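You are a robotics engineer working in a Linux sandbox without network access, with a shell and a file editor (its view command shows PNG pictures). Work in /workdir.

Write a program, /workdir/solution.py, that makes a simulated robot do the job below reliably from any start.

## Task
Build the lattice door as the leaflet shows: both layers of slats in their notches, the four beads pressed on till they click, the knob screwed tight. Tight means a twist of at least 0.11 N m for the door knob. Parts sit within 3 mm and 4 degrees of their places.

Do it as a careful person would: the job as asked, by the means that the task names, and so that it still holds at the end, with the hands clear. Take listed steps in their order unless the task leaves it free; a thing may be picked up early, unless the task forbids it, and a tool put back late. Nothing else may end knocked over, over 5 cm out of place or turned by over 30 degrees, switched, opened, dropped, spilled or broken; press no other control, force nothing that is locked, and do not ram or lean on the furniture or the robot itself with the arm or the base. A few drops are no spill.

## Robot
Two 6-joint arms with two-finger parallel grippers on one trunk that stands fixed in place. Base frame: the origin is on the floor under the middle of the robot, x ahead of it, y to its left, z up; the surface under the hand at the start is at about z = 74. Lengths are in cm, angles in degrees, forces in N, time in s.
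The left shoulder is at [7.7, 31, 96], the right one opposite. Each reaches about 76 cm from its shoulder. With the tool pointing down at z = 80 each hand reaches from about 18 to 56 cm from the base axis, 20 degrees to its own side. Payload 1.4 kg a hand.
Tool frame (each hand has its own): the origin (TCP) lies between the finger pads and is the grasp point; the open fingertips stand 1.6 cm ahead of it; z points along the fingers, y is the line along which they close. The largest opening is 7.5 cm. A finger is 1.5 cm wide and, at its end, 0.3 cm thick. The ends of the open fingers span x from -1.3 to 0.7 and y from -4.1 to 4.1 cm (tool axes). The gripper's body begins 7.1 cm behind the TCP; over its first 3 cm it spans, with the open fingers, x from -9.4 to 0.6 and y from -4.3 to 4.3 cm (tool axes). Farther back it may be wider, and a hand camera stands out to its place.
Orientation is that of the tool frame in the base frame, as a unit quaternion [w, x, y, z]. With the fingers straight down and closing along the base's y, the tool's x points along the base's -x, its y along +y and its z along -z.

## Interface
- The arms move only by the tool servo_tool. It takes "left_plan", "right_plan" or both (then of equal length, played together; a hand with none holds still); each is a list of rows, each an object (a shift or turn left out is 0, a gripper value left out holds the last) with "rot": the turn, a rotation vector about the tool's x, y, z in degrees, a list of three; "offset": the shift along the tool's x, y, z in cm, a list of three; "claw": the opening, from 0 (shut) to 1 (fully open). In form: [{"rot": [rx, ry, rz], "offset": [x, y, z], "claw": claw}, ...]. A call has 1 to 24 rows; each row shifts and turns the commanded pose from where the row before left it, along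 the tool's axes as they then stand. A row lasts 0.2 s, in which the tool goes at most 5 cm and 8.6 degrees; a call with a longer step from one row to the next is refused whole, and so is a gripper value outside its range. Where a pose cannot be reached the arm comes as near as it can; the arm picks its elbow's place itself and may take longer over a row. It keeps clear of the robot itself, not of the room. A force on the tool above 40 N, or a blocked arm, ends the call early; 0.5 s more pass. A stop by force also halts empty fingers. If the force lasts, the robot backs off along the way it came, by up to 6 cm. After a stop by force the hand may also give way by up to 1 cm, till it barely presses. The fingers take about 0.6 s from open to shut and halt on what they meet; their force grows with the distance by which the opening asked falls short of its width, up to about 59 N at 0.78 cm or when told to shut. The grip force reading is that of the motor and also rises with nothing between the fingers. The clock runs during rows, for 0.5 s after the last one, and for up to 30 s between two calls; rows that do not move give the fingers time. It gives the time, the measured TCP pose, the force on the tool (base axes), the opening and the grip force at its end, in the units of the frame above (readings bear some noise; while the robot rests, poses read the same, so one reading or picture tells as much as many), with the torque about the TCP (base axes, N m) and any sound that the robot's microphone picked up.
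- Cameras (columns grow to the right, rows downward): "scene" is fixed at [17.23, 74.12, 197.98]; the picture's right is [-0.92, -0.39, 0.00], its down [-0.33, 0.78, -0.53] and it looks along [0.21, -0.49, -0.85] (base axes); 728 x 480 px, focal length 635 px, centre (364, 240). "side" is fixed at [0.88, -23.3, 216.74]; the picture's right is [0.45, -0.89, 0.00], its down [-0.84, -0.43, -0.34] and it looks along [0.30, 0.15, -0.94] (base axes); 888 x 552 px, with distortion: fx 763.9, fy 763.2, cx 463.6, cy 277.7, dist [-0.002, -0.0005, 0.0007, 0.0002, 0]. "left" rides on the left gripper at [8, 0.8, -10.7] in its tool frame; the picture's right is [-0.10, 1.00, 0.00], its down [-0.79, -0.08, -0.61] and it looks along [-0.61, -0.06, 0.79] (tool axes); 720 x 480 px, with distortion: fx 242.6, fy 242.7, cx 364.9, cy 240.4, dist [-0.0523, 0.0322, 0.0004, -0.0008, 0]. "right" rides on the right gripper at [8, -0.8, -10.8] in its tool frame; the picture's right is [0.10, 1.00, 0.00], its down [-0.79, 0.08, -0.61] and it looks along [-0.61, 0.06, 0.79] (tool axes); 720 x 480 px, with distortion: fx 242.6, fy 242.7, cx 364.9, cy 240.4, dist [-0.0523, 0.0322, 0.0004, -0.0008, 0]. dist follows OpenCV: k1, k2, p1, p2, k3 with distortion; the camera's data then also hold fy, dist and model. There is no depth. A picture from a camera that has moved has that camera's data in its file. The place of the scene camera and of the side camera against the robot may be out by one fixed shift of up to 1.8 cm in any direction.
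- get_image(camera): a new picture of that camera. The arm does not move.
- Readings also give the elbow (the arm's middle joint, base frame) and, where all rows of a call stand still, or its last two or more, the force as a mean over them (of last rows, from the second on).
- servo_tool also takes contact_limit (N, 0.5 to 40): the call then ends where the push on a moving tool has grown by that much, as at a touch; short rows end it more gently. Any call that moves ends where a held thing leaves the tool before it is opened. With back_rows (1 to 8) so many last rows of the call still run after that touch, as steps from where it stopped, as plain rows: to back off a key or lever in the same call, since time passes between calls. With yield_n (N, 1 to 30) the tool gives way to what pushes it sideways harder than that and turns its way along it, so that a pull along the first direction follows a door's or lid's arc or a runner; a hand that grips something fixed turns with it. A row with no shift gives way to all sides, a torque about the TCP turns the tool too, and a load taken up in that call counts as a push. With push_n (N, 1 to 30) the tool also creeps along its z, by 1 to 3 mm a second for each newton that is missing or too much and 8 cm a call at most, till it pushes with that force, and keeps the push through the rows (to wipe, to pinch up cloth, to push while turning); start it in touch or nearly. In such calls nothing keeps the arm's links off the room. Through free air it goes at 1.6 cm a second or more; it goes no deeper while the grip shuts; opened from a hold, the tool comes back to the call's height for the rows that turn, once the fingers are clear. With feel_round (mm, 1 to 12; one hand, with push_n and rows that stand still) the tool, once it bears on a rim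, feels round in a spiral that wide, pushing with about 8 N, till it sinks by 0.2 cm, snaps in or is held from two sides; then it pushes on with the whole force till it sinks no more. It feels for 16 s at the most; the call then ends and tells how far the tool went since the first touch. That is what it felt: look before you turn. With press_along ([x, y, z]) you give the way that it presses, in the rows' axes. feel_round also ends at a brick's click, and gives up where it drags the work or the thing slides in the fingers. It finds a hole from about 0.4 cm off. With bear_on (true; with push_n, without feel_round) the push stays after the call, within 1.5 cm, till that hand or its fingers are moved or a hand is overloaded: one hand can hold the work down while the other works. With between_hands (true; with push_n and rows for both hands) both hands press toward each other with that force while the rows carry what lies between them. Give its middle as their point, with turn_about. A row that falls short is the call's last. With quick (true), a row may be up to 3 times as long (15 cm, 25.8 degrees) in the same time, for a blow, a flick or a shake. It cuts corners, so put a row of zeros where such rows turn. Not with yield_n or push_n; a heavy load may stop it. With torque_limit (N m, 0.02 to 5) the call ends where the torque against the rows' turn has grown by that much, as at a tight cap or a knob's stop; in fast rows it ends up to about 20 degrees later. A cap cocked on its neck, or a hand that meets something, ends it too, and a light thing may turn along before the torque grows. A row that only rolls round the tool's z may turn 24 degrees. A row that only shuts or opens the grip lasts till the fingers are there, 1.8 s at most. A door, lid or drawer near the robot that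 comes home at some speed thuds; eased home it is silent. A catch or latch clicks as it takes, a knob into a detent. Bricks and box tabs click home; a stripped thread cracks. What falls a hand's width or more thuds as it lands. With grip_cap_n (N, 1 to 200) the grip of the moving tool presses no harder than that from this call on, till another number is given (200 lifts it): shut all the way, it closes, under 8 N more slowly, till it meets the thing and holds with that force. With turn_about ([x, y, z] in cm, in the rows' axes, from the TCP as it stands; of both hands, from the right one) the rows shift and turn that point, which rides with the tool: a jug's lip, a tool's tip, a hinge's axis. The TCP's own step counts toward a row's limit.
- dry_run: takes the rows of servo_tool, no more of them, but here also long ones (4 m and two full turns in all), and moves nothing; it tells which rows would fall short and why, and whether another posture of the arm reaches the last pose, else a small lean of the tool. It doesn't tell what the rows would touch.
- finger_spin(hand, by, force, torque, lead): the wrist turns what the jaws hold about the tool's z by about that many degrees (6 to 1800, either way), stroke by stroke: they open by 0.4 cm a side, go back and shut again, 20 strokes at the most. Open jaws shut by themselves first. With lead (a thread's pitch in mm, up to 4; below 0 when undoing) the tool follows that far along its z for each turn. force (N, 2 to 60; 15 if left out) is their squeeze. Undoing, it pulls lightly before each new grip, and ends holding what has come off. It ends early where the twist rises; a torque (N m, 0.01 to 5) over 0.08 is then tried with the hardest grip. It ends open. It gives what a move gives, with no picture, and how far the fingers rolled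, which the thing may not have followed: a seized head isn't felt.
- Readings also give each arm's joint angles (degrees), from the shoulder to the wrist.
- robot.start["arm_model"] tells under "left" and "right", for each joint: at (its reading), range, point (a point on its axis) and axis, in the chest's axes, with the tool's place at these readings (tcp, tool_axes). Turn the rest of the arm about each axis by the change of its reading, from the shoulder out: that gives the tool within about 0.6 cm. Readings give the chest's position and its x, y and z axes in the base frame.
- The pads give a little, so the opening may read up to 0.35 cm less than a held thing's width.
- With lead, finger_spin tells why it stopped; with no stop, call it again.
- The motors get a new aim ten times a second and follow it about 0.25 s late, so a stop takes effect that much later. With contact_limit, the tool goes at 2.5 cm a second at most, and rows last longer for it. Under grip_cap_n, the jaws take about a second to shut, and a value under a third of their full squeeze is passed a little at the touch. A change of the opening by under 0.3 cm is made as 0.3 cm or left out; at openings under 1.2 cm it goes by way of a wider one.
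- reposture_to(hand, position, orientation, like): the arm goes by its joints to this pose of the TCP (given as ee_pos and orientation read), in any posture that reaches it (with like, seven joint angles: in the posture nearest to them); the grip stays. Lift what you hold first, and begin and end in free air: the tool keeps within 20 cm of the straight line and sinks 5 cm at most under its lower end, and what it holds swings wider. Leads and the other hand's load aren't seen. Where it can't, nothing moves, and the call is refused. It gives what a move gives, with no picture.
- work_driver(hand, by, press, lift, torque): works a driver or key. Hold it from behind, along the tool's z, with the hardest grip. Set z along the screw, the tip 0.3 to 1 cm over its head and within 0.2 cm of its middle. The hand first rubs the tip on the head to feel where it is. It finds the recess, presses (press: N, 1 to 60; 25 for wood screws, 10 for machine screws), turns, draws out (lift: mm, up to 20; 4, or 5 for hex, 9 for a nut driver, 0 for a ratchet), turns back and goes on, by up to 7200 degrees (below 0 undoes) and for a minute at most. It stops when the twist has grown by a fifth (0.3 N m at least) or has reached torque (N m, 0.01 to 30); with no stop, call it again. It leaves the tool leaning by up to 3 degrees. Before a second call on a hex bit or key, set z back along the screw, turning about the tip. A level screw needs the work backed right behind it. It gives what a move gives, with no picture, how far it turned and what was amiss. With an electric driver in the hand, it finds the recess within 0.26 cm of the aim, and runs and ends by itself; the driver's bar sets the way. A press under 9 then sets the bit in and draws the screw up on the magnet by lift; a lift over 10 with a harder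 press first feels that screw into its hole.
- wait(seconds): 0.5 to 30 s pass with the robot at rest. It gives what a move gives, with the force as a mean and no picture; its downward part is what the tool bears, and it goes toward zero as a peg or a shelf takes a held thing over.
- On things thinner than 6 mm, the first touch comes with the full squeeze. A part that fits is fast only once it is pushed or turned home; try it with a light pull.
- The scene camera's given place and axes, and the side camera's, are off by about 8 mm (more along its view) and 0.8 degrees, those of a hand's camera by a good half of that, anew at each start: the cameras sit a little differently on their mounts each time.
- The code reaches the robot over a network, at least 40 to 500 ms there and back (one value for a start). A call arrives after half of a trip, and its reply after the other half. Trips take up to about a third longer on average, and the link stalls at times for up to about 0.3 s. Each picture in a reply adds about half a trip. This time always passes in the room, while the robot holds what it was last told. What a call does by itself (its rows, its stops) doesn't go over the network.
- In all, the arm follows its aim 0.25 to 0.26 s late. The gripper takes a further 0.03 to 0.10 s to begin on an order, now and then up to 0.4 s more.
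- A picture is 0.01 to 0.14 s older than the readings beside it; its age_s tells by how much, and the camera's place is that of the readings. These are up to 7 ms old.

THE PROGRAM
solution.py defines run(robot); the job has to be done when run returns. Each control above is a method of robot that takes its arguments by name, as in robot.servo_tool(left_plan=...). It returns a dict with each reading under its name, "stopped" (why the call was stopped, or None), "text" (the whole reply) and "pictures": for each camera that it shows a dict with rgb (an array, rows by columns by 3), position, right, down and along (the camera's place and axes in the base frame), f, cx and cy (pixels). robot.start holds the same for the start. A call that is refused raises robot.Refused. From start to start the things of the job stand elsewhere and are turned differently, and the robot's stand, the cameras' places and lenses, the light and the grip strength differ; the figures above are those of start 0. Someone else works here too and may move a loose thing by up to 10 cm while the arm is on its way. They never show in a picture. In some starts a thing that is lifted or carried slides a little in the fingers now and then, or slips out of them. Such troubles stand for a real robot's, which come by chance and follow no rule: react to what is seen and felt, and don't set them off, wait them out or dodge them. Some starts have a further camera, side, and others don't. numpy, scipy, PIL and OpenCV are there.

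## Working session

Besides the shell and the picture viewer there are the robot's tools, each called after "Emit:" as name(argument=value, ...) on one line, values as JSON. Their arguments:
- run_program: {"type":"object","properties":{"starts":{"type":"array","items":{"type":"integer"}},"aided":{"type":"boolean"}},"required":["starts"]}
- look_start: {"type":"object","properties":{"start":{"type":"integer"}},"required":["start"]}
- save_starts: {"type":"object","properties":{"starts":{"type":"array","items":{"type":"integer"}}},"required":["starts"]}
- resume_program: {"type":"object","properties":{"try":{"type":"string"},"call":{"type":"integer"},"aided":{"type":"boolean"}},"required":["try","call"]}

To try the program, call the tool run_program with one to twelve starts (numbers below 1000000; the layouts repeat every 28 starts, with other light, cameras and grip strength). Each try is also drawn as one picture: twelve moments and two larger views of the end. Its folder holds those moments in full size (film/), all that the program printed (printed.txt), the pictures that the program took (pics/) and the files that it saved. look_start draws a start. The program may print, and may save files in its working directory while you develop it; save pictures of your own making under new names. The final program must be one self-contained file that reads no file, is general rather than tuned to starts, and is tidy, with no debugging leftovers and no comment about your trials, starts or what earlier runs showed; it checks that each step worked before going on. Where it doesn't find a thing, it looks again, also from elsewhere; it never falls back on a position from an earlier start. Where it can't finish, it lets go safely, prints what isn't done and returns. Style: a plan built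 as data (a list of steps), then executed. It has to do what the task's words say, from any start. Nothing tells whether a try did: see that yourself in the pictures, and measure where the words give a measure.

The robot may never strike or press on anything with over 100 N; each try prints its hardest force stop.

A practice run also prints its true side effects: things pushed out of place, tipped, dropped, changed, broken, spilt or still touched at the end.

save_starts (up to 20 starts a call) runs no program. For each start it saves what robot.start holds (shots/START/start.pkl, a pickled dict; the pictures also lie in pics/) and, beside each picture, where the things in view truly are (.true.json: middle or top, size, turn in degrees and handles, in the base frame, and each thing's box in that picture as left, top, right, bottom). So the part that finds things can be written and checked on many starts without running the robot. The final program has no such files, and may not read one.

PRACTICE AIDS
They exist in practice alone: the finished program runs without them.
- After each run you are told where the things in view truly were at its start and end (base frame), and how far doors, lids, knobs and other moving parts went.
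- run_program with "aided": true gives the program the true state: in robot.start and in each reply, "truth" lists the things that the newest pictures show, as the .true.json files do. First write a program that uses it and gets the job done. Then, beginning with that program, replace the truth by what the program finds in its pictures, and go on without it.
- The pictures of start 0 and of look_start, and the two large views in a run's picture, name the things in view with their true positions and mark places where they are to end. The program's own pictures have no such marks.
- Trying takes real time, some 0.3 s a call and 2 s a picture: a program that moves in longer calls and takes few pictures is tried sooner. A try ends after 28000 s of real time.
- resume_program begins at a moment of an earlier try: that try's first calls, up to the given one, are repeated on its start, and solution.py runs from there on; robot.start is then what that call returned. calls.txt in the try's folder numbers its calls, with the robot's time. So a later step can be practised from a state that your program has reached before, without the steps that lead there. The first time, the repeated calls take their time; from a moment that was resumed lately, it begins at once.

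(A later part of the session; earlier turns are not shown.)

```bash
cd /workdir; ls; ls src; cat build.sh; wc -l src/*; cat src/p0_geometry.py src/dev.py src/p1_arm.py
```

```text
__pycache__
build.sh
exp
pics
runs
shots
solution.py
src
src_old1
start0
tools
v
dev.py
p0_geometry.py
p1_arm.py
p2_view.py
p3_door.py
p4_table.py
p5_reach.py
p6_job.py
p7_steps.py
p8_plan.py
#!/bin/sh
# ./build.sh [RUN CP]
cd /workdir; cat src/p0_geometry.py src/dev.py src/p[1-8]*.py > solution.py
[ -n "$1" ] && echo "RESUME=('$1',$2)" >> solution.py
python3 -m py_compile solution.py && wc -l solution.py
   50 src/dev.py
  129 src/p0_geometry.py
  126 src/p1_arm.py
  151 src/p2_view.py
  233 src/p3_door.py
  173 src/p4_table.py
  262 src/p5_reach.py
  253 src/p6_job.py
  223 src/p7_steps.py
   39 src/p8_plan.py
 1639 total
"""Builds the lattice door: two layers of slats, four beads and the knob.

The hand cameras do the measuring. The door frame serves as the target that
calibrates both arms, and every part is fitted by its edges on the table, in the
fingers and in its place. Lengths are in cm, angles in degrees, poses 4 x 4.
"""
from collections import namedtuple
from functools import cached_property, partial

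import cv2
import numpy as np
from numpy.linalg import inv, norm
from scipy.optimize import least_squares, linear_sum_assignment, minimize
from scipy.spatial.transform import Rotation

TABLE = 74.0


class Trouble(Exception):
    """A step did not work out."""


# ---------------------------------------------------------------- poses

def pose(shift=(0, 0, 0), turn=(0, 0, 0)):
    """The pose with this shift and rotation vector; both may be stacks."""
    shift, turn = np.broadcast_arrays(np.array(shift, float), np.array(turn, float))
    result = np.zeros(shift.shape[:-1] + (4, 4))
    turns = Rotation.from_rotvec(np.radians(turn.reshape(-1, 3)))
    result[..., :3, :3] = turns.as_matrix().reshape(shift.shape + (3,))
    result[..., :3, 3] = shift
    result[..., 3, 3] = 1
    return result


def vec(x, y, z):
    return np.stack(np.broadcast_arrays(x, y, z), -1).astype(float)


def flat(x, y, z, yaw):
    return pose(vec(x, y, z), vec(0, 0, yaw))


def raised(poses, height):
    return pose((0, 0, height)) @ poses


def nudge(six):
    return pose(six[..., :3], six[..., 3:])


def twist(m):
    """Shift and rotation vector of a pose, the inverse of nudge."""
    turn = Rotation.from_matrix(m[..., :3, :3]).as_rotvec()
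    return np.concatenate([m[..., :3, 3], np.degrees(turn)], -1)


def apply(m, points):
    shift = m[:3, 3] if m.ndim == 2 else m[..., None, :3, 3]
    return np.asarray(points, float) @ np.swapaxes(m[..., :3, :3], -1, -2) + shift


def yaw_of(m):
    return np.degrees(np.arctan2(m[..., 1, 0], m[..., 0, 0]))


def wrap(angle, period=360):
    return (angle + period / 2) % period - period / 2


def unit(v):
    return v / norm(v, axis=-1, keepdims=True)


def grid(*axes):
    """Every combination of the axes' values, one flat array an axis."""
    return [a.ravel() for a in np.meshgrid(*axes, indexing="ij")]


DOWN = pose(turn=(0, 180, 0))


def hand_pose(x, y, z, yaw, lean=0, bank=0):
    """Fingers down; at yaw 0, lean points them toward +x and bank toward +y."""
    return flat(x, y, z, yaw) @ pose(turn=vec(bank, 0, 0)) @ pose(turn=vec(0, 180 - np.array(lean), 0))


# ---------------------------------------------------------------- kinematics

UPPER_ARM, FOREARM, WRIST, ELBOW_BEND = 26.40, 25.23, 7.4, 13.78
WRIST_TO_TCP = np.array([4.42, 0, 16.63])
JOINT_LOW = np.array([-148, -88, 2, -88, 2, -118])
JOINT_HIGH = np.array([173, 118, 175, 88, 178, 118])


def shoulder(side):
    """The first joint's place; side is 1 for the left arm and -1 for the right."""
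    return np.array([6.0, 30.0 * side, 96.0])


def forward(side, q):
    links = [((0, 0, 0), (0, 0, -side), 0), ((2, 0, 0), (0, 1, 0), 0),
             ((0, 0, UPPER_ARM), (0, 1, 0), -ELBOW_BEND), ((0, 0, FOREARM), (0, 1, 0), ELBOW_BEND),
             ((0, 0, WRIST), (-side, 0, 0), -90), ((0, 0, 0), (0, 0, -side), 0)]
    m = pose(shoulder(side))
    for i, (offset, axis, zero) in enumerate(links):
        m = m @ pose(offset, (q[..., i, None] + zero) * np.array(axis))
    return m @ pose(WRIST_TO_TCP)


def inverse(side, m):
    """The joint angles for tool poses, and how far the arm could still stretch."""
    along = m[..., :3, 2]
    wrist = m[..., :3, 3] - m[..., :3, :3] @ WRIST_TO_TCP - shoulder(side)
    azimuth = np.arctan2(wrist[..., 1], wrist[..., 0])
    out, across = vec(np.cos(azimuth), np.sin(azimuth), 0), vec(-np.sin(azimuth), np.cos(azimuth), 0)
    swing = np.arcsin(np.clip((along * across).sum(-1), -1, 1))
    pitch = np.arctan2((along * out).sum(-1), along[..., 2]) % (2 * np.pi)
    r = norm(wrist[..., :2], axis=-1) - 2 - WRIST * np.sin(pitch)
    h = wrist[..., 2] - WRIST * np.cos(pitch)
    span = np.hypot(r, h)
    bend = np.arccos(np.clip((span ** 2 - UPPER_ARM ** 2 - FOREARM ** 2) / (2 * UPPER_ARM * FOREARM), -1, 1))
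    lift = np.arctan2(r, h) - np.arctan2(FOREARM * np.sin(bend), UPPER_ARM + FOREARM * np.cos(bend))
    hinge = unit(np.cross(along, across))
    roll = np.arctan2((m[..., :3, 1] * hinge).sum(-1), (m[..., :3, 1] * np.cross(hinge, along)).sum(-1))
    q = np.stack([-side * azimuth, lift, bend, pitch - lift - bend, side * swing, -side * roll], -1)
    return np.degrees(q) + [0, 0, ELBOW_BEND, -ELBOW_BEND, 90, 0], UPPER_ARM + FOREARM - span


import pickle, builtins, time as _time, traceback
np.set_printoptions(precision=2,suppress=True,linewidth=220)
_lf=[None]
def trace(*a):
    if _lf[0] is None:_lf[0]=open('log.txt','w')
    builtins.print(*[('%.2f'%x if isinstance(x,float) else x) for x in a],file=_lf[0],flush=True)
def remark(reply):
    keys=('time_s','left_','right_','chest','truth')
    t=[l for l in reply['text'].split('\n') if l.strip() and not l.startswith(keys) and 'joints allow' not in l]
    return ' | '.join(t)[:400]
_n=[0];TRUTH=[None]
def keep(view):
    _n[0]+=1;view.number=_n[0]
    d={k:v for k,v in view.__dict__.items() if k not in('arm','rgb')}
    d.update(name=view.arm.name,errors=view.arm.errors.copy(),truth=view.arm.reply.get('truth'),held=view.arm.held and (tuple(view.arm.held[0]),view.arm.held[1]))
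    with open('views.pkl','ab') as f: pickle.dump(d,f)
    trace('view',_n[0],view.arm.name)
def truth(job,arm,place):
    arm.follow([]);T=arm.reply.get('truth')
    if not T:return
    f=[t for t in T if t['name']=='door frame']
    if not f:return
    f=f[0];F=flat(*f['centre'][:2],74,f['yaw'])@pose((-.35,0,0))@place.pose
    c=[t for t in T if place.kind.name in t['name']]
    if not c:return
    t=min(c,key=lambda t:norm(t['centre']-F[:3,3]))
    trace('TRUTH',place.name,apply(inv(F),t['centre'])-[0,0,place.kind.size[2]/2],'yaw',float(wrap(t['yaw']-yaw_of(F),90)),'tilt',t['tilt'],'z',t['foot_top_z'],'frame',f['centre'],f['yaw'])
def checkpoint(job,name):
    d=dict(held=[a.held and (tuple(a.held[0]),a.held[1]) for a in job.arms],doubt=[a.aim_doubt for a in job.arms],errors=[a.errors for a in job.arms],aims=[a.aim for a in job.arms],door=job.door.pose,filled=len(job.door.filled),
           table={k:v for k,v in job.table.__dict__.items() if k!='parts'},parts=[(tuple(p.kind),p.pose) for p in job.table.parts])
    pickle.dump(d,open(f'cp_{name}.pkl','wb'));trace('CHECKPOINT',name,'call',CALLS[0],'t',max(a.reply['time_s'] for a in job.arms))
def restore(job,path):
    d=pickle.load(open(path,'rb'))
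    for a,e,m in zip(job.arms,d['errors'],d['aims']):a.errors=e;a.aim=m
    for a,h,u in zip(job.arms,d.get('held',[None]*2),d.get('doubt',[0,0])):a.held=h and Load(Kind(*h[0]),h[1]);a.aim_doubt=u
    job.door.pose=d['door'];[job.door.add(p) for p in PLACES[:d['filled']]]
    job.table=Table.__new__(Table);job.table.__dict__.update(d['table']);job.table.parts=[Part(Kind(*k),p) for k,p in d['parts']]
CALLS=[0]
class Counted:
    def __init__(s,r):s.r=r;s.start=r.start;s.Refused=r.Refused
    def __getattr__(s,n):
        def f(**k):
            CALLS[0]+=1;return getattr(s.r,n)(**k)
        return f


RESUME=None
def resume(bench):
    if not RESUME:return 0
    restore(bench,f'/workdir/runs/{RESUME[0]}/cp_{RESUME[1]}.pkl');return RESUME[1]+1
# ---------------------------------------------------------------- arms

MAX_OPENING = 7.5
TIP = 1.6
# A finger's outline in tool axes: z, thickness, and x of its back edge.
FINGER = np.array([(1.2, 0.37, -0.92), (0.2, 0.53, -1.81), (-0.2, 0.59, -2.06), (-0.8, 0.70, -2.43),
                   (-1.2, 0.81, -2.68), (-3.2, 1.64, -3.93), (-5.2, 2.5, -5.2)])
FINGER_FRONT = 0.55
MOUNT = {"left": pose((7.98, 0.78, -10.72), (-28.46, -31.35, 91.77)),
         "right": pose((7.98, -0.78, -10.80), (-30.55, -27.72, 81.09))}
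# The calibration: six joint zeros, the camera's mount, two wrist sags, the shoulder's two tilts and its shift.
USUAL_ERRORS = np.array([0.1, 0.9, 0.15, 0.2] + [0.0] * 8 + [0.7, 0.5, 0.0, -1.0, 0.17, 0.0, 0.09])
ERROR_SPREAD = np.array([0.5, 0.3, 0.3] + [2.2] * 3 + [0.4] * 6 + [0.2] * 2 + [0.25] * 2 + [0.15] * 3)
# The joints at which the fingertips are where they are read, whatever the joints' zeros.
HOME = inverse(1, hand_pose(38, 30, 90, 0))[0]


class Arm:
    """One arm. Its goals and its tool are true poses; its aim is what the motors are told."""

    def __init__(self, robot, name):
        self.robot, self.name = robot, name
        self.side = 1 if name == "left" else -1
        self.errors = USUAL_ERRORS
        self.held = None
        self.read(robot.start)
        self.aim, self.aim_doubt = self.reading, 0.0

    def read(self, reply):
        self.reply = reply
        w, x, y, z = reply[self.name + "_orientation"]
        self.reading = pose(reply[self.name + "_ee_pos"], np.degrees(Rotation.from_quat([x, y, z, w]).as_rotvec()))
        self.q = inverse(self.side, self.reading)[0]
        self.width = reply[self.name + "_width"]

    def joint_errors(self, q, errors):
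        result = np.zeros(q.shape) + errors[:6]
        result[..., 3] += errors[12] * np.sin(np.radians(q[..., 1:4].sum(-1)))
        result[..., 4] += errors[13] * np.cos(np.radians(q[..., 4]))
        return result

    def footing(self, errors):
        usual, actual = forward(self.side, HOME + [USUAL_ERRORS[:6], errors[:6]])[:, :3, 3]
        return pose(shoulder(self.side) + errors[16:] + usual - actual, (*errors[14:16], 0)) @ pose(-shoulder(self.side))

    def tool_at(self, q, errors=None):
        errors = self.errors if errors is None else errors
        return self.footing(errors) @ forward(self.side, q + self.joint_errors(q, errors))

    def joints_for(self, goals):
        """The joints' readings at these true poses, and how far the arm could still stretch."""
        q, slack = inverse(self.side, inv(self.footing(self.errors)) @ goals)
        return q - self.joint_errors(q - self.joint_errors(q, self.errors), self.errors), slack

    def mount(self, errors=None):
        return nudge((self.errors if errors is None else errors)[6:12]) @ MOUNT[self.name]

    @property
    def tool(self):
        return self.tool_at(self.q)

    @property
    def goal(self):
        return self.tool_at(inverse(self.side, self.aim)[0])

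    def steps(self, goals, speed):
        """Rows that lead through the goals, each with the aim that it ends at."""
        aim, steps = self.aim, []
        for goal in goals:
            end = forward(self.side, self.joints_for(goal)[0])
            change = twist(inv(aim) @ end)
            count = int(max(norm(change[:3]) / speed, norm(change[3:]) / min(8, 2 + 2 * speed))) + 1
            shift = (end[:3, 3] - aim[:3, 3]) / count
            for _ in range(count):
                offset = aim[:3, :3].T @ shift
                aim = aim @ pose(offset, change[3:] / count)
                steps.append(({"offset": offset.tolist(), "rot": (change[3:] / count).tolist()}, aim))
        return steps

    def follow(self, goals, speed=3.5, rest=1, opening=None, **options):
        """Moves through the goals at speed cm a row. Returns why it stopped early, or None."""
        steps = self.steps(goals, speed)
        steps += [({"offset": [0, 0, 0]}, steps[-1][1] if steps else self.aim)] * rest
        claw = {} if opening is None else {"claw": float(np.clip(opening / MAX_OPENING, 0, 1))}
        for first in range(0, len(steps), 24):
            part = steps[first:first + 24]
            reply = self.robot.servo_tool(**{self.name + "_plan": [dict(row, **claw) for row, _ in part]}, **options)
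            self.read(reply)
            self.aim = part[-1][1]
            trace(self.name, "t %.0f" % reply["time_s"], "at", self.tool[:3, 3], "lag", self.reading[:3, 3] - self.aim[:3, 3], twist(inv(self.aim) @ self.reading)[3:], "w", self.width, remark(reply))
            if reply["stopped"] or "fell short" in reply["text"]:
                self.lose_aim()
                return reply["stopped"] or "the arm fell short"
        return None

    def move(self, goals, **options):
        reason = self.follow(goals, **options)
        if reason:
            raise Trouble(reason)

    def grip(self, opening):
        self.follow([], opening=opening)

    def lose_aim(self):
        """Notes that the robot itself has changed the aim."""
        self.aim, self.aim_doubt = self.reading, 1.0

    def recover_aim(self):
        """In free air, draws a doubtful aim toward the reading, less each time."""
        lag = twist(inv(self.aim) @ self.reading)
        if norm(lag[:3]) > 1:
            self.aim_doubt = 1.0
        self.aim = self.aim @ nudge(self.aim_doubt * lag)
        self.aim_doubt = max(0.6 * self.aim_doubt, min(self.aim_doubt, 0.15))

    def call(self, control, **arguments):
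        """Runs one of the robot's own controls, which leaves the aim somewhere else. Returns its text."""
        self.read(getattr(self.robot, control)(**arguments))
        self.lose_aim()
        trace(self.name, "t %.0f" % self.reply["time_s"], control, self.tool[:3, 3], "w", self.width, self.reply[self.name + "_ft_force"], remark(self.reply))
        return self.reply["text"]

    def heard(self, *sounds):
        return any(sound in line for line in self.reply["text"].splitlines() if "heard" in line for sound in sounds)
```

```bash
cd /workdir; cat src/p2_view.py src/p3_door.py
```

```text
# ---------------------------------------------------------------- pictures

Fit = namedtuple("Fit", "pose score points matched")


def finger_edges(opening):
    z = np.arange(1.2, -3.3, -0.2)
    thick, back = (np.interp(-z, -FINGER[:, 0], FINGER[:, i]) for i in (1, 2))
    lines = [line * [1, side, 1] for side in (1, -1)
             for line in (vec(FINGER_FRONT, opening / 2 + thick, z), vec(back, opening / 2, z),
                          vec(np.linspace(-0.4, 0.25, 5), opening / 2, TIP))]
    return np.vstack(lines), unit(np.vstack([np.gradient(line, axis=0) for line in lines]))


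def corners(size, bottom=0.0):
    """The corners of a box that stands on its origin."""
    length, width, height = size
    return vec(*grid([-length / 2, length / 2], [-width / 2, width / 2], [bottom, height]))


class View:
    """A picture of a hand camera, with the arm's joints at that moment."""

    def __init__(self, arm):
        picture = arm.robot.get_image(camera=arm.name)["pictures"][arm.name]
        self.arm, self.q, self.opening = arm, arm.q, arm.width
        self.rgb = picture["rgb"]
        self.focal = np.array([picture["f"], picture.get("fy", picture["f"])])
        self.centre = np.array([picture["cx"], picture["cy"]])
        self.dist = picture.get("dist", np.zeros(5))
        keep(self)

    @property
    def tool(self):
        return self.arm.tool_at(self.q)

    @property
    def camera(self):
        return self.tool @ self.arm.mount()

    def project(self, points):
        """Pixels of points given in the camera's axes."""
        x, y = (points[..., i] / np.maximum(points[..., 2], 0.5) for i in (0, 1))
        k1, k2, p1, p2, k3 = self.dist
        r = x * x + y * y
        gain = 1 + r * (k1 + r * (k2 + r * k3))
        ideal = np.stack([x * gain + 2 * p1 * x * y + p2 * (r + 2 * x * x),
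                          y * gain + 2 * p2 * x * y + p1 * (r + 2 * y * y)], -1)
        return ideal * self.focal + self.centre

    def mask(self, solids, margin=4):
        """The pixels that these convex solids cover, each given by points in the base frame."""
        covered = np.zeros(self.rgb.shape[:2], np.uint8)
        to_camera, share = inv(self.camera), np.linspace(0, 1, 25)[:, None, None, None]
        for solid in solids:
            points = apply(to_camera, solid)
            points = (share * points[:, None] + (1 - share) * points[None]).reshape(-1, 3)
            points = points[points[:, 2] > 0.4 * norm(points, axis=1)]
            if len(points):
                cv2.fillConvexPoly(covered, cv2.convexHull(self.project(points).round().astype(np.int32)), 1)
        return cv2.dilate(covered, np.ones((2 * margin + 1,) * 2)) > 0

    def body_mask(self, margin=4):
        body = vec(*grid([-9.4, 1.2], [-4.6, 4.6], [-6.6, -14]))
        knuckles = vec(*grid([-6, 0.9], np.array([-1, 1]) * (self.opening / 2 + 2.7), [-5.2, -7.5]))
        return self.mask([apply(self.tool, solid) for solid in (body, knuckles)], margin)

    def gripper_mask(self, margin=4):
        outline = np.vstack([(TIP, 0.35, -0.6), FINGER])
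        finger = np.array([(x, self.opening / 2 + y, z) for z, thick, back in outline
                           for x in (back, FINGER_FRONT) for y in (0, thick)])
        halves = [part * [1, side, 1] for side in (1, -1) for part in (finger[:20], finger[16:])]
        return self.mask([apply(self.tool, solid) for solid in halves], margin) | self.body_mask(margin)

    def in_sight(self, points, hidden):
        """Pixels of points in the camera's axes, and which of them the picture shows."""
        pixels = self.project(points)
        height, width = hidden.shape
        seen = (points[..., 2] > 1) & (pixels > 3).all(-1) & (pixels < (width - 4, height - 4)).all(-1)
        column, row = pixels[seen].astype(int).T
        seen[seen] = ~hidden[row, column]
        return pixels, seen

    def shows(self, points):
        return self.in_sight(apply(inv(self.camera), points), self.gripper_mask())[1].all()

    def sample(self, image, pixels):
        pixels = pixels.astype(np.float32)
        return cv2.remap(image, pixels[..., 0], pixels[..., 1], cv2.INTER_LINEAR, borderMode=cv2.BORDER_REPLICATE)

    def nearest_edges(self, tone, pixels, along, radius):
        """For each pixel, the offset and the contrast of the likeliest edge across its line."""
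        across = along[:, ::-1] * [-1, 1]
        offsets = np.arange(-radius - 1, radius + 1.01, 0.5)
        line = pixels[:, None] + across[:, None] * offsets[:, None]
        profile = sum(self.sample(tone, line + step * along[:, None]) for step in (-1, 0, 1)) / 3
        slope, offsets = profile[:, :-2] - profile[:, 2:], offsets[2:-2]
        slope = norm(slope, axis=2) if tone.ndim == 3 else np.maximum(slope, 0)
        before, middle, after = slope[:, :-2], slope[:, 1:-1], slope[:, 2:]
        merit = middle * (middle >= before) * (middle >= after) * np.exp(-0.5 * (offsets / radius) ** 2)
        best = np.arange(len(pixels)), merit.argmax(1)
        bend = np.minimum(before[best] - 2 * middle[best] + after[best], -1e-6)
        offset = offsets[best[1]] + np.clip(0.25 * (before[best] - after[best]) / bend, -0.5, 0.5)
        return across, offset, middle[best] * (merit[best] > 4)

    def fit(self, edges, guess, spread, radii, hidden, by_colour=False, pivot=(0, 0, 0)):
        """The pose near the guess at which a model's edges lie on the picture's.

        edges(eye) gives points and directions in the model's axes; spread is the trust in
        the guess along these axes and about them at the pivot, radii the search widths in pixels.
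        With by_colour only edges count that have wood on their left and the table on their right.
        """
        tone = 80 * np.clip(self.colours[..., 0], 0.05, 0.55) if by_colour else self.tone
        start, back, change = inv(self.camera) @ guess @ pose(pivot), inv(pose(pivot)), np.zeros(6)
        prior = 1 / np.array(spread, float) ** 2
        for radius in radii:
            model = start @ nudge(change) @ back
            points, directions = edges(inv(model)[:3, 3])
            pixels, seen = self.in_sight(apply(model, points), hidden)
            points, directions, pixels = points[seen], directions[seen], pixels[seen]
            if len(points) < 12:
                return Fit(guess, 0.0, points, np.zeros(len(points), bool))
            along = unit(self.project(apply(model, points + 0.01 * directions)) - pixels)
            across, offset, contrast = self.nearest_edges(tone, pixels, along, radius)
            trust = np.minimum(contrast / 12, 1) ** 2 * min(1, 60 / len(points)) / 0.3 ** 2
            for _ in range(5):
                trials = start @ nudge(change + np.vstack([np.zeros(6), 0.001 * np.eye(6)])) @ back
                misses = ((self.project(apply(trials, points)) - pixels) * across).sum(-1) - offset
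                miss, slopes = misses[0], (misses[1:] - misses[0]) / 0.001
                weighted = slopes * trust / (1 + (miss / (radius / 5 + 0.1)) ** 2)
                change -= np.linalg.solve(weighted @ slopes.T + np.diag(prior), weighted @ miss + prior * change)
        matched = (contrast > 0) & (abs(miss) < 0.8)
        return Fit(self.camera @ start @ nudge(change) @ back, matched.mean(), points, matched)

    @cached_property
    def tone(self):
        return cv2.GaussianBlur((255 * (np.arange(256, dtype=np.float32) / 255) ** 1.3)[self.rgb], (0, 0), 0.6)

    @cached_property
    def colours(self):
        """Redness and brightness of each pixel against the table's, both as logarithms."""
        logs = np.log(cv2.GaussianBlur(self.rgb.astype(np.float32), (0, 0), 0.8) + 4)
        colours = np.dstack([logs[..., 0] - logs[..., 1], logs[..., 0]])
        plane = vec(*grid(np.arange(22, 76, 0.7), np.arange(-55, 55, 0.7), TABLE))
        pixels, seen = self.in_sight(apply(inv(self.camera), plane), self.gripper_mask(12))
        column, row = pixels[seen].astype(int).T
        found = colours[row, column]
        greenest = found[:, 0] < np.percentile(found[:, 0], 15) + 0.12
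        return colours - np.median(found[greenest], axis=0)


# ---------------------------------------------------------------- the door and its parts
# The door's axes: the origin on the table under the window's middle, x toward the hinges.

Kind = namedtuple("Kind", "name size")
LONG_SLAT, MEDIUM_SLAT, SHORT_SLAT = SLATS = [
    Kind(name + " slat", (length, 1.8, 0.9)) for name, length in (("long", 28.6), ("medium", 20.6), ("short", 12.6))]
LONG_BEAD, SHORT_BEAD = BEADS = [Kind("long bead", (22.4, 2.4, 1.0)), Kind("short bead", (17.5, 2.4, 1.0))]
KNOB, LYING_KNOB = KNOBS = [Kind("knob", (2.45, 2.45, 3.3)), Kind("lying knob", (3.3, 2.45, 2.45))]
# The knob's foot, neck and head as heights and radii, and its axes within those of the lying knob.
KNOB_PROFILE = [[(0, 1.03), (1.06, 1.03)], [(1.06, 0.67), (1.41, 0.67)], [(1.41, 0.67), (1.95, 1.21), (2.81, 1.21), (3.3, 0.57)]]
LYING = pose((0.8, 0, 1.225), (0, 84, 0)) @ pose((0, 0, -2.45))

FRAME_SIZE, WINDOW, FRAME_TOP, PIN_TOP = 28.0, 18.0, 2.6, 3.5
NOTCH_PLAY, SLAT_PITCH, BEAD_OFFSET, PIN_OFFSET, HOLE_RADIUS = 0.07, 4.0, 10.0, 7.1, 0.35
STUD = np.array([-12.8, 0, PIN_TOP])
FRAME_BOX = corners((FRAME_SIZE, FRAME_SIZE, FRAME_TOP))


class Place:
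    """Where a part belongs in the door (x along it, y away from the door's middle, the origin
    on its underside), and how far from its middle the fingers may hold it there."""

    def __init__(self, name, kind, where, leeway):
        self.name, self.kind, self.pose, self.leeway = name, kind, where, leeway


def slat_layer(name, yaw, floor):
    return [Place(f"{name} {SLATS[abs(row)].name}", SLATS[abs(row)],
                  flat(0, 0, floor, yaw + 180 * (row < 0)) @ pose((0, SLAT_PITCH * abs(row), 0)),
                  SLATS[abs(row)].size[0] / 2 - 5.5) for row in (0, 1, -1, 2, -2)]


def bead_pair(kind, yaw):
    return [Place(kind.name, kind, flat(0, 0, FRAME_TOP, yaw + turn) @ pose((0, BEAD_OFFSET, 0)), 5.0) for turn in (0, 180)]


LOWER_SLATS, UPPER_SLATS = slat_layer("lower", 45, 0.8), slat_layer("upper", 135, 1.7)
LONG_BEADS, SHORT_BEADS = bead_pair(LONG_BEAD, 0), bead_pair(SHORT_BEAD, 90)
KNOB_PLACE = Place("knob", KNOB, flat(*STUD[:2], FRAME_TOP, 0), 1.0)
PLACES = LOWER_SLATS + UPPER_SLATS + LONG_BEADS + SHORT_BEADS + [KNOB_PLACE]


def rim(length, width, step=0.3):
    """Points round a rectangle, with the rim's direction and its outward normal at each."""
    points, directions = [], []
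    ends = vec(np.array([1, 1, -1, -1, 1]) * length / 2, np.array([-1, 1, 1, -1, -1]) * width / 2, 0)
    for a, b in zip(ends, ends[1:]):
        count = int(np.clip(norm(b - a) / step, 10, 60))
        points.append(a + (b - a) * ((np.arange(count) + 0.7) / (count + 0.4))[:, None])
        directions.append(np.tile(unit(b - a), (count, 1)))
    directions = np.vstack(directions)
    return np.vstack(points), directions, np.cross(directions, (0, 0, 1))


def circle(radius, count):
    angles = np.arange(count) * 2 * np.pi / count
    return radius * vec(np.cos(angles), np.sin(angles), 0)


def bar_outline(kind, eye):
    """The outline of a slat or bead as seen from the eye."""
    points, directions, normals = rim(*kind.size[:2], 0.2)
    return points + vec(0, 0, kind.size[2] * (((eye - points) * normals).sum(1) <= 0)), directions


def bar_top(kind, eye):
    """The rim of a bar's top and of its holes."""
    points, directions, _ = rim(*kind.size[:2], 0.2)
    for x in (PIN_OFFSET, -PIN_OFFSET) if kind in BEADS else ():
        points = np.vstack([points, circle(HOLE_RADIUS, 14) + (x, 0, 0)])
        directions = np.vstack([directions, np.cross(circle(1, 14), (0, 0, 1))])
    return points + (0, 0, kind.size[2]), directions


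def bar_edges(kind, eye):
    """A bar's outline, with its holes and the top of the end that faces the eye."""
    points, directions = bar_top(kind, eye)
    at_end = abs(points[:, 0]) > kind.size[0] / 2 - 0.01
    inner = (abs(points[:, 1]) < kind.size[1] / 2 - 0.01) & (~at_end | (eye[0] / points[:, 0] > 1))
    return [np.vstack([outer, own[inner]]) for outer, own in zip(bar_outline(kind, eye), (points, directions))]


def notch_for(place):
    return place.pose, place.kind.size[0] + 2 * NOTCH_PLAY, place.kind.size[1] + 2 * NOTCH_PLAY, place.pose[2, 3]


class Door:
    """The frame with the parts that are in it so far, as a relief of blocks: pose, length, width and height."""

    def __init__(self):
        self.pose, self.filled = None, []
        self.blocks = ([(np.eye(4), FRAME_SIZE, FRAME_SIZE, FRAME_TOP)] + [notch_for(place) for place in UPPER_SLATS + LOWER_SLATS]
                       + [(np.eye(4), WINDOW, WINDOW, 0)])
        self.steps = [self.steps_round(block) for block in self.blocks]

    @property
    def solid(self):
        return apply(self.pose, FRAME_BOX)

    def axis_toward(self, direction):
        """The direction along the frame's rails that is nearest to this one."""
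        axes = (self.pose @ flat(0, 0, 0, [0, 90, 180, 270]))[:, :3, 0]
        return axes[(axes @ direction).argmax()]

    def add(self, place):
        self.filled.append(place)
        self.blocks.append((place.pose, *place.kind.size[:2], place.pose[2, 3] + place.kind.size[2]))
        self.steps = [self.steps_round(block) for block in self.blocks]

    def steps_round(self, block):
        """The relief's steps along a block's rim: feet, directions with the higher side on their
        left, heights, whether they rise from the table and whether they lie within the frame."""
        where, length, width, _ = block
        line, along, out = rim(length, width, 0.25)
        line, along, out = apply(where, line) * [1, 1, 0], along @ where[:3, :3].T, out @ where[:3, :3].T
        sides = np.array([-0.12, -0.01, 0.01, 0.12])[:, None, None, None]
        levels = self.height(line + sides * out + np.array([-0.13, 0, 0.13])[:, None, None] * along)
        far_in, inside, outside, far_out = levels[:, 1]
        chosen = (np.ptp(levels, axis=1) == 0).all(0) & ((inside - outside) * (far_in - far_out) > 0.01)
        along *= np.sign(inside - outside)[:, None]
        high, low = np.maximum(inside, outside), np.minimum(inside, outside)
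        return [a[chosen] for a in (line, along, high, low == 0, np.full(len(line), length != FRAME_SIZE))]

    def height(self, points):
        heights = np.zeros(points.shape[:-1])
        for block, length, width, top in self.blocks:
            local = abs((points[..., :2] - block[:2, 3]) @ block[:2, :2])
            heights[(local[..., 0] < length / 2) & (local[..., 1] < width / 2)] = top
        return heights

    def open_to(self, eye, points):
        """Which of these points the door does not hide from the eye."""
        rays = eye - points
        share = np.linspace(0.02, 1, 16)[:, None] * (PIN_TOP + 0.2 - points[:, 2]) / rays[:, 2]
        way = points + share[..., None] * rays
        return (self.height(way) <= way[..., 2]).all(0)

    def edges(self, eye, outline_only=False):
        feet, directions, tops, on_table, inner = map(np.concatenate, zip(*self.steps))
        facing = ((eye - feet) * np.cross(directions, (0, 0, 1))).sum(1) > 0
        on_table &= ~(inner & bool(self.filled))
        at_foot = on_table & facing
        at_top = on_table & ~facing if outline_only else inner | ~facing
        points = np.vstack([feet[at_foot], (feet + vec(0, 0, tops))[at_top]])
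        directions = np.vstack([directions[at_foot], directions[at_top]])
        seen = self.open_to(eye, points)
        return points[seen], directions[seen]

    def fit(self, view, guess, covered=()):
        """The door's pose in a picture, sought ever wider round the guess till it fits."""
        hidden = view.gripper_mask() | view.mask(covered)
        outline, fits = partial(self.edges, outline_only=True), []
        for doubt in range(3):
            start = guess
            if doubt > 1:
                start = view.fit(outline, start, [1.5] * 3 + [3] * 3, (36, 24, 16, 10), hidden, by_colour=True).pose
            if doubt > 0:
                start = view.fit(outline, start, [0.5] * 3 + [1] * 3, (14, 9, 6), hidden).pose
            fits.append(view.fit(self.edges, start, [0.3] * 3 + [0.5] * 3, (6, 4, 3, 2), hidden))
            if fits[-1].score > 0.74 and is_door(fits[-1]):
                break
        return max(fits, key=lambda fit: fit.matched.sum())

    def search(self, view):
        """The best fit of the door anywhere in a picture, whichever way round it lies."""
        cell = 0.5
        xs, ys = np.arange(10, 90, cell), np.arange(-50, 50, cell)
        plane = vec(xs[:, None], ys[None], TABLE + FRAME_TOP / 2)
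        pixels, seen = view.in_sight(apply(inv(view.camera), plane), view.gripper_mask(10))
        wood = view.sample(np.clip(view.colours[..., 0] / 0.2 - 1, -1, 1), pixels) * seen
        offsets = np.arange(-44, 45) * cell
        best = []
        for yaw in range(0, 90, 6):
            distance = abs(apply(flat(0, 0, 0, -yaw), vec(offsets[:, None], offsets[None], 0))).max(-1)
            zones = [distance < WINDOW / 2 - 0.5, distance < FRAME_SIZE / 2 + 0.5, distance < FRAME_SIZE / 2 + 2.5]
            pattern = np.select(zones, [0.18 * min(len(self.filled), 10) - 1.5, 1, -1])
            match = cv2.filter2D(wood, -1, pattern, borderType=cv2.BORDER_CONSTANT)
            row, column = np.unravel_index(match.argmax(), match.shape)
            best.append((match.max(), xs[row], ys[column], yaw))
        _, x, y, yaw = max(best)
        return self.fit(view, flat(x, y, TABLE, yaw))

    def stud_sign(self, view, guess):
        """How much less red than the wood round it the spot is where the steel stud should be."""
        spots = np.vstack([STUD - vec(0, 0, np.linspace(0.1, 0.7, 4)), circle(1, 12) * (1, 1.6, 0) + (STUD[0], 0, FRAME_TOP)])
        pixels, seen = view.in_sight(apply(inv(view.camera) @ guess, spots), view.gripper_mask())
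        redness = view.sample(view.colours[..., 0], pixels[None])[0]
        return (np.median(redness[4:]) - redness[:4].mean()) * seen.all()


def is_door(fit):
    return fit.score > 0.55 and fit.matched.sum() > 130


def locate_fingers(view):
    """Where the middle between the open fingers lies in the camera's axes, or None."""
    fit = view.fit(lambda eye: finger_edges(view.opening), view.tool, [0.5] * 6, (16, 10, 6, 3, 2), np.zeros(view.rgb.shape[:2], bool))
    return (inv(view.camera) @ fit.pose)[:3, 3] if fit.score > 0.75 else None


def calibrate(arms, sightings, fingers, door_pose):
    """Fits the arms' errors to the door as their cameras saw it. Returns its pose and the misfits in cm.

    sightings holds (arm, joints, the door in the camera's axes), fingers (arm, the TCP in these axes).
    """
    count = len(ERROR_SPREAD)

    def misfits(x):
        door = inv(flat(x[-3], x[-2], TABLE, x[-1]))
        views, rest = [], []
        for index, arm in enumerate(arms):
            errors = x[index * count:(index + 1) * count]
            own = [(q, seen) for other, q, seen in sightings if other is arm]
            if own:
                q, seen = map(np.array, zip(*own))
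                views.append(twist(door @ arm.tool_at(q, errors) @ arm.mount(errors) @ seen))
            tips = [tip for other, tip in fingers if other is arm]
            if tips:
                rest.append(apply(arm.mount(errors), np.median(tips, axis=0)) / 0.04)
            rest.append((errors - USUAL_ERRORS) / ERROR_SPREAD)
        return np.vstack(views), np.concatenate(rest)

    def residuals(x):
        views, rest = misfits(x)
        return np.concatenate([(views / ([0.09] * 3 + [0.17] * 3)).ravel(), rest])

    start = np.concatenate([arm.errors for arm in arms] + [door_pose[:2, 3], [yaw_of(door_pose)]])
    x = least_squares(residuals, start, loss="soft_l1", f_scale=2, max_nfev=30).x
    for index, arm in enumerate(arms):
        arm.errors = x[index * count:(index + 1) * count]
    return flat(x[-3], x[-2], TABLE, x[-1]), norm(misfits(x)[0][:, :3], axis=1)
```

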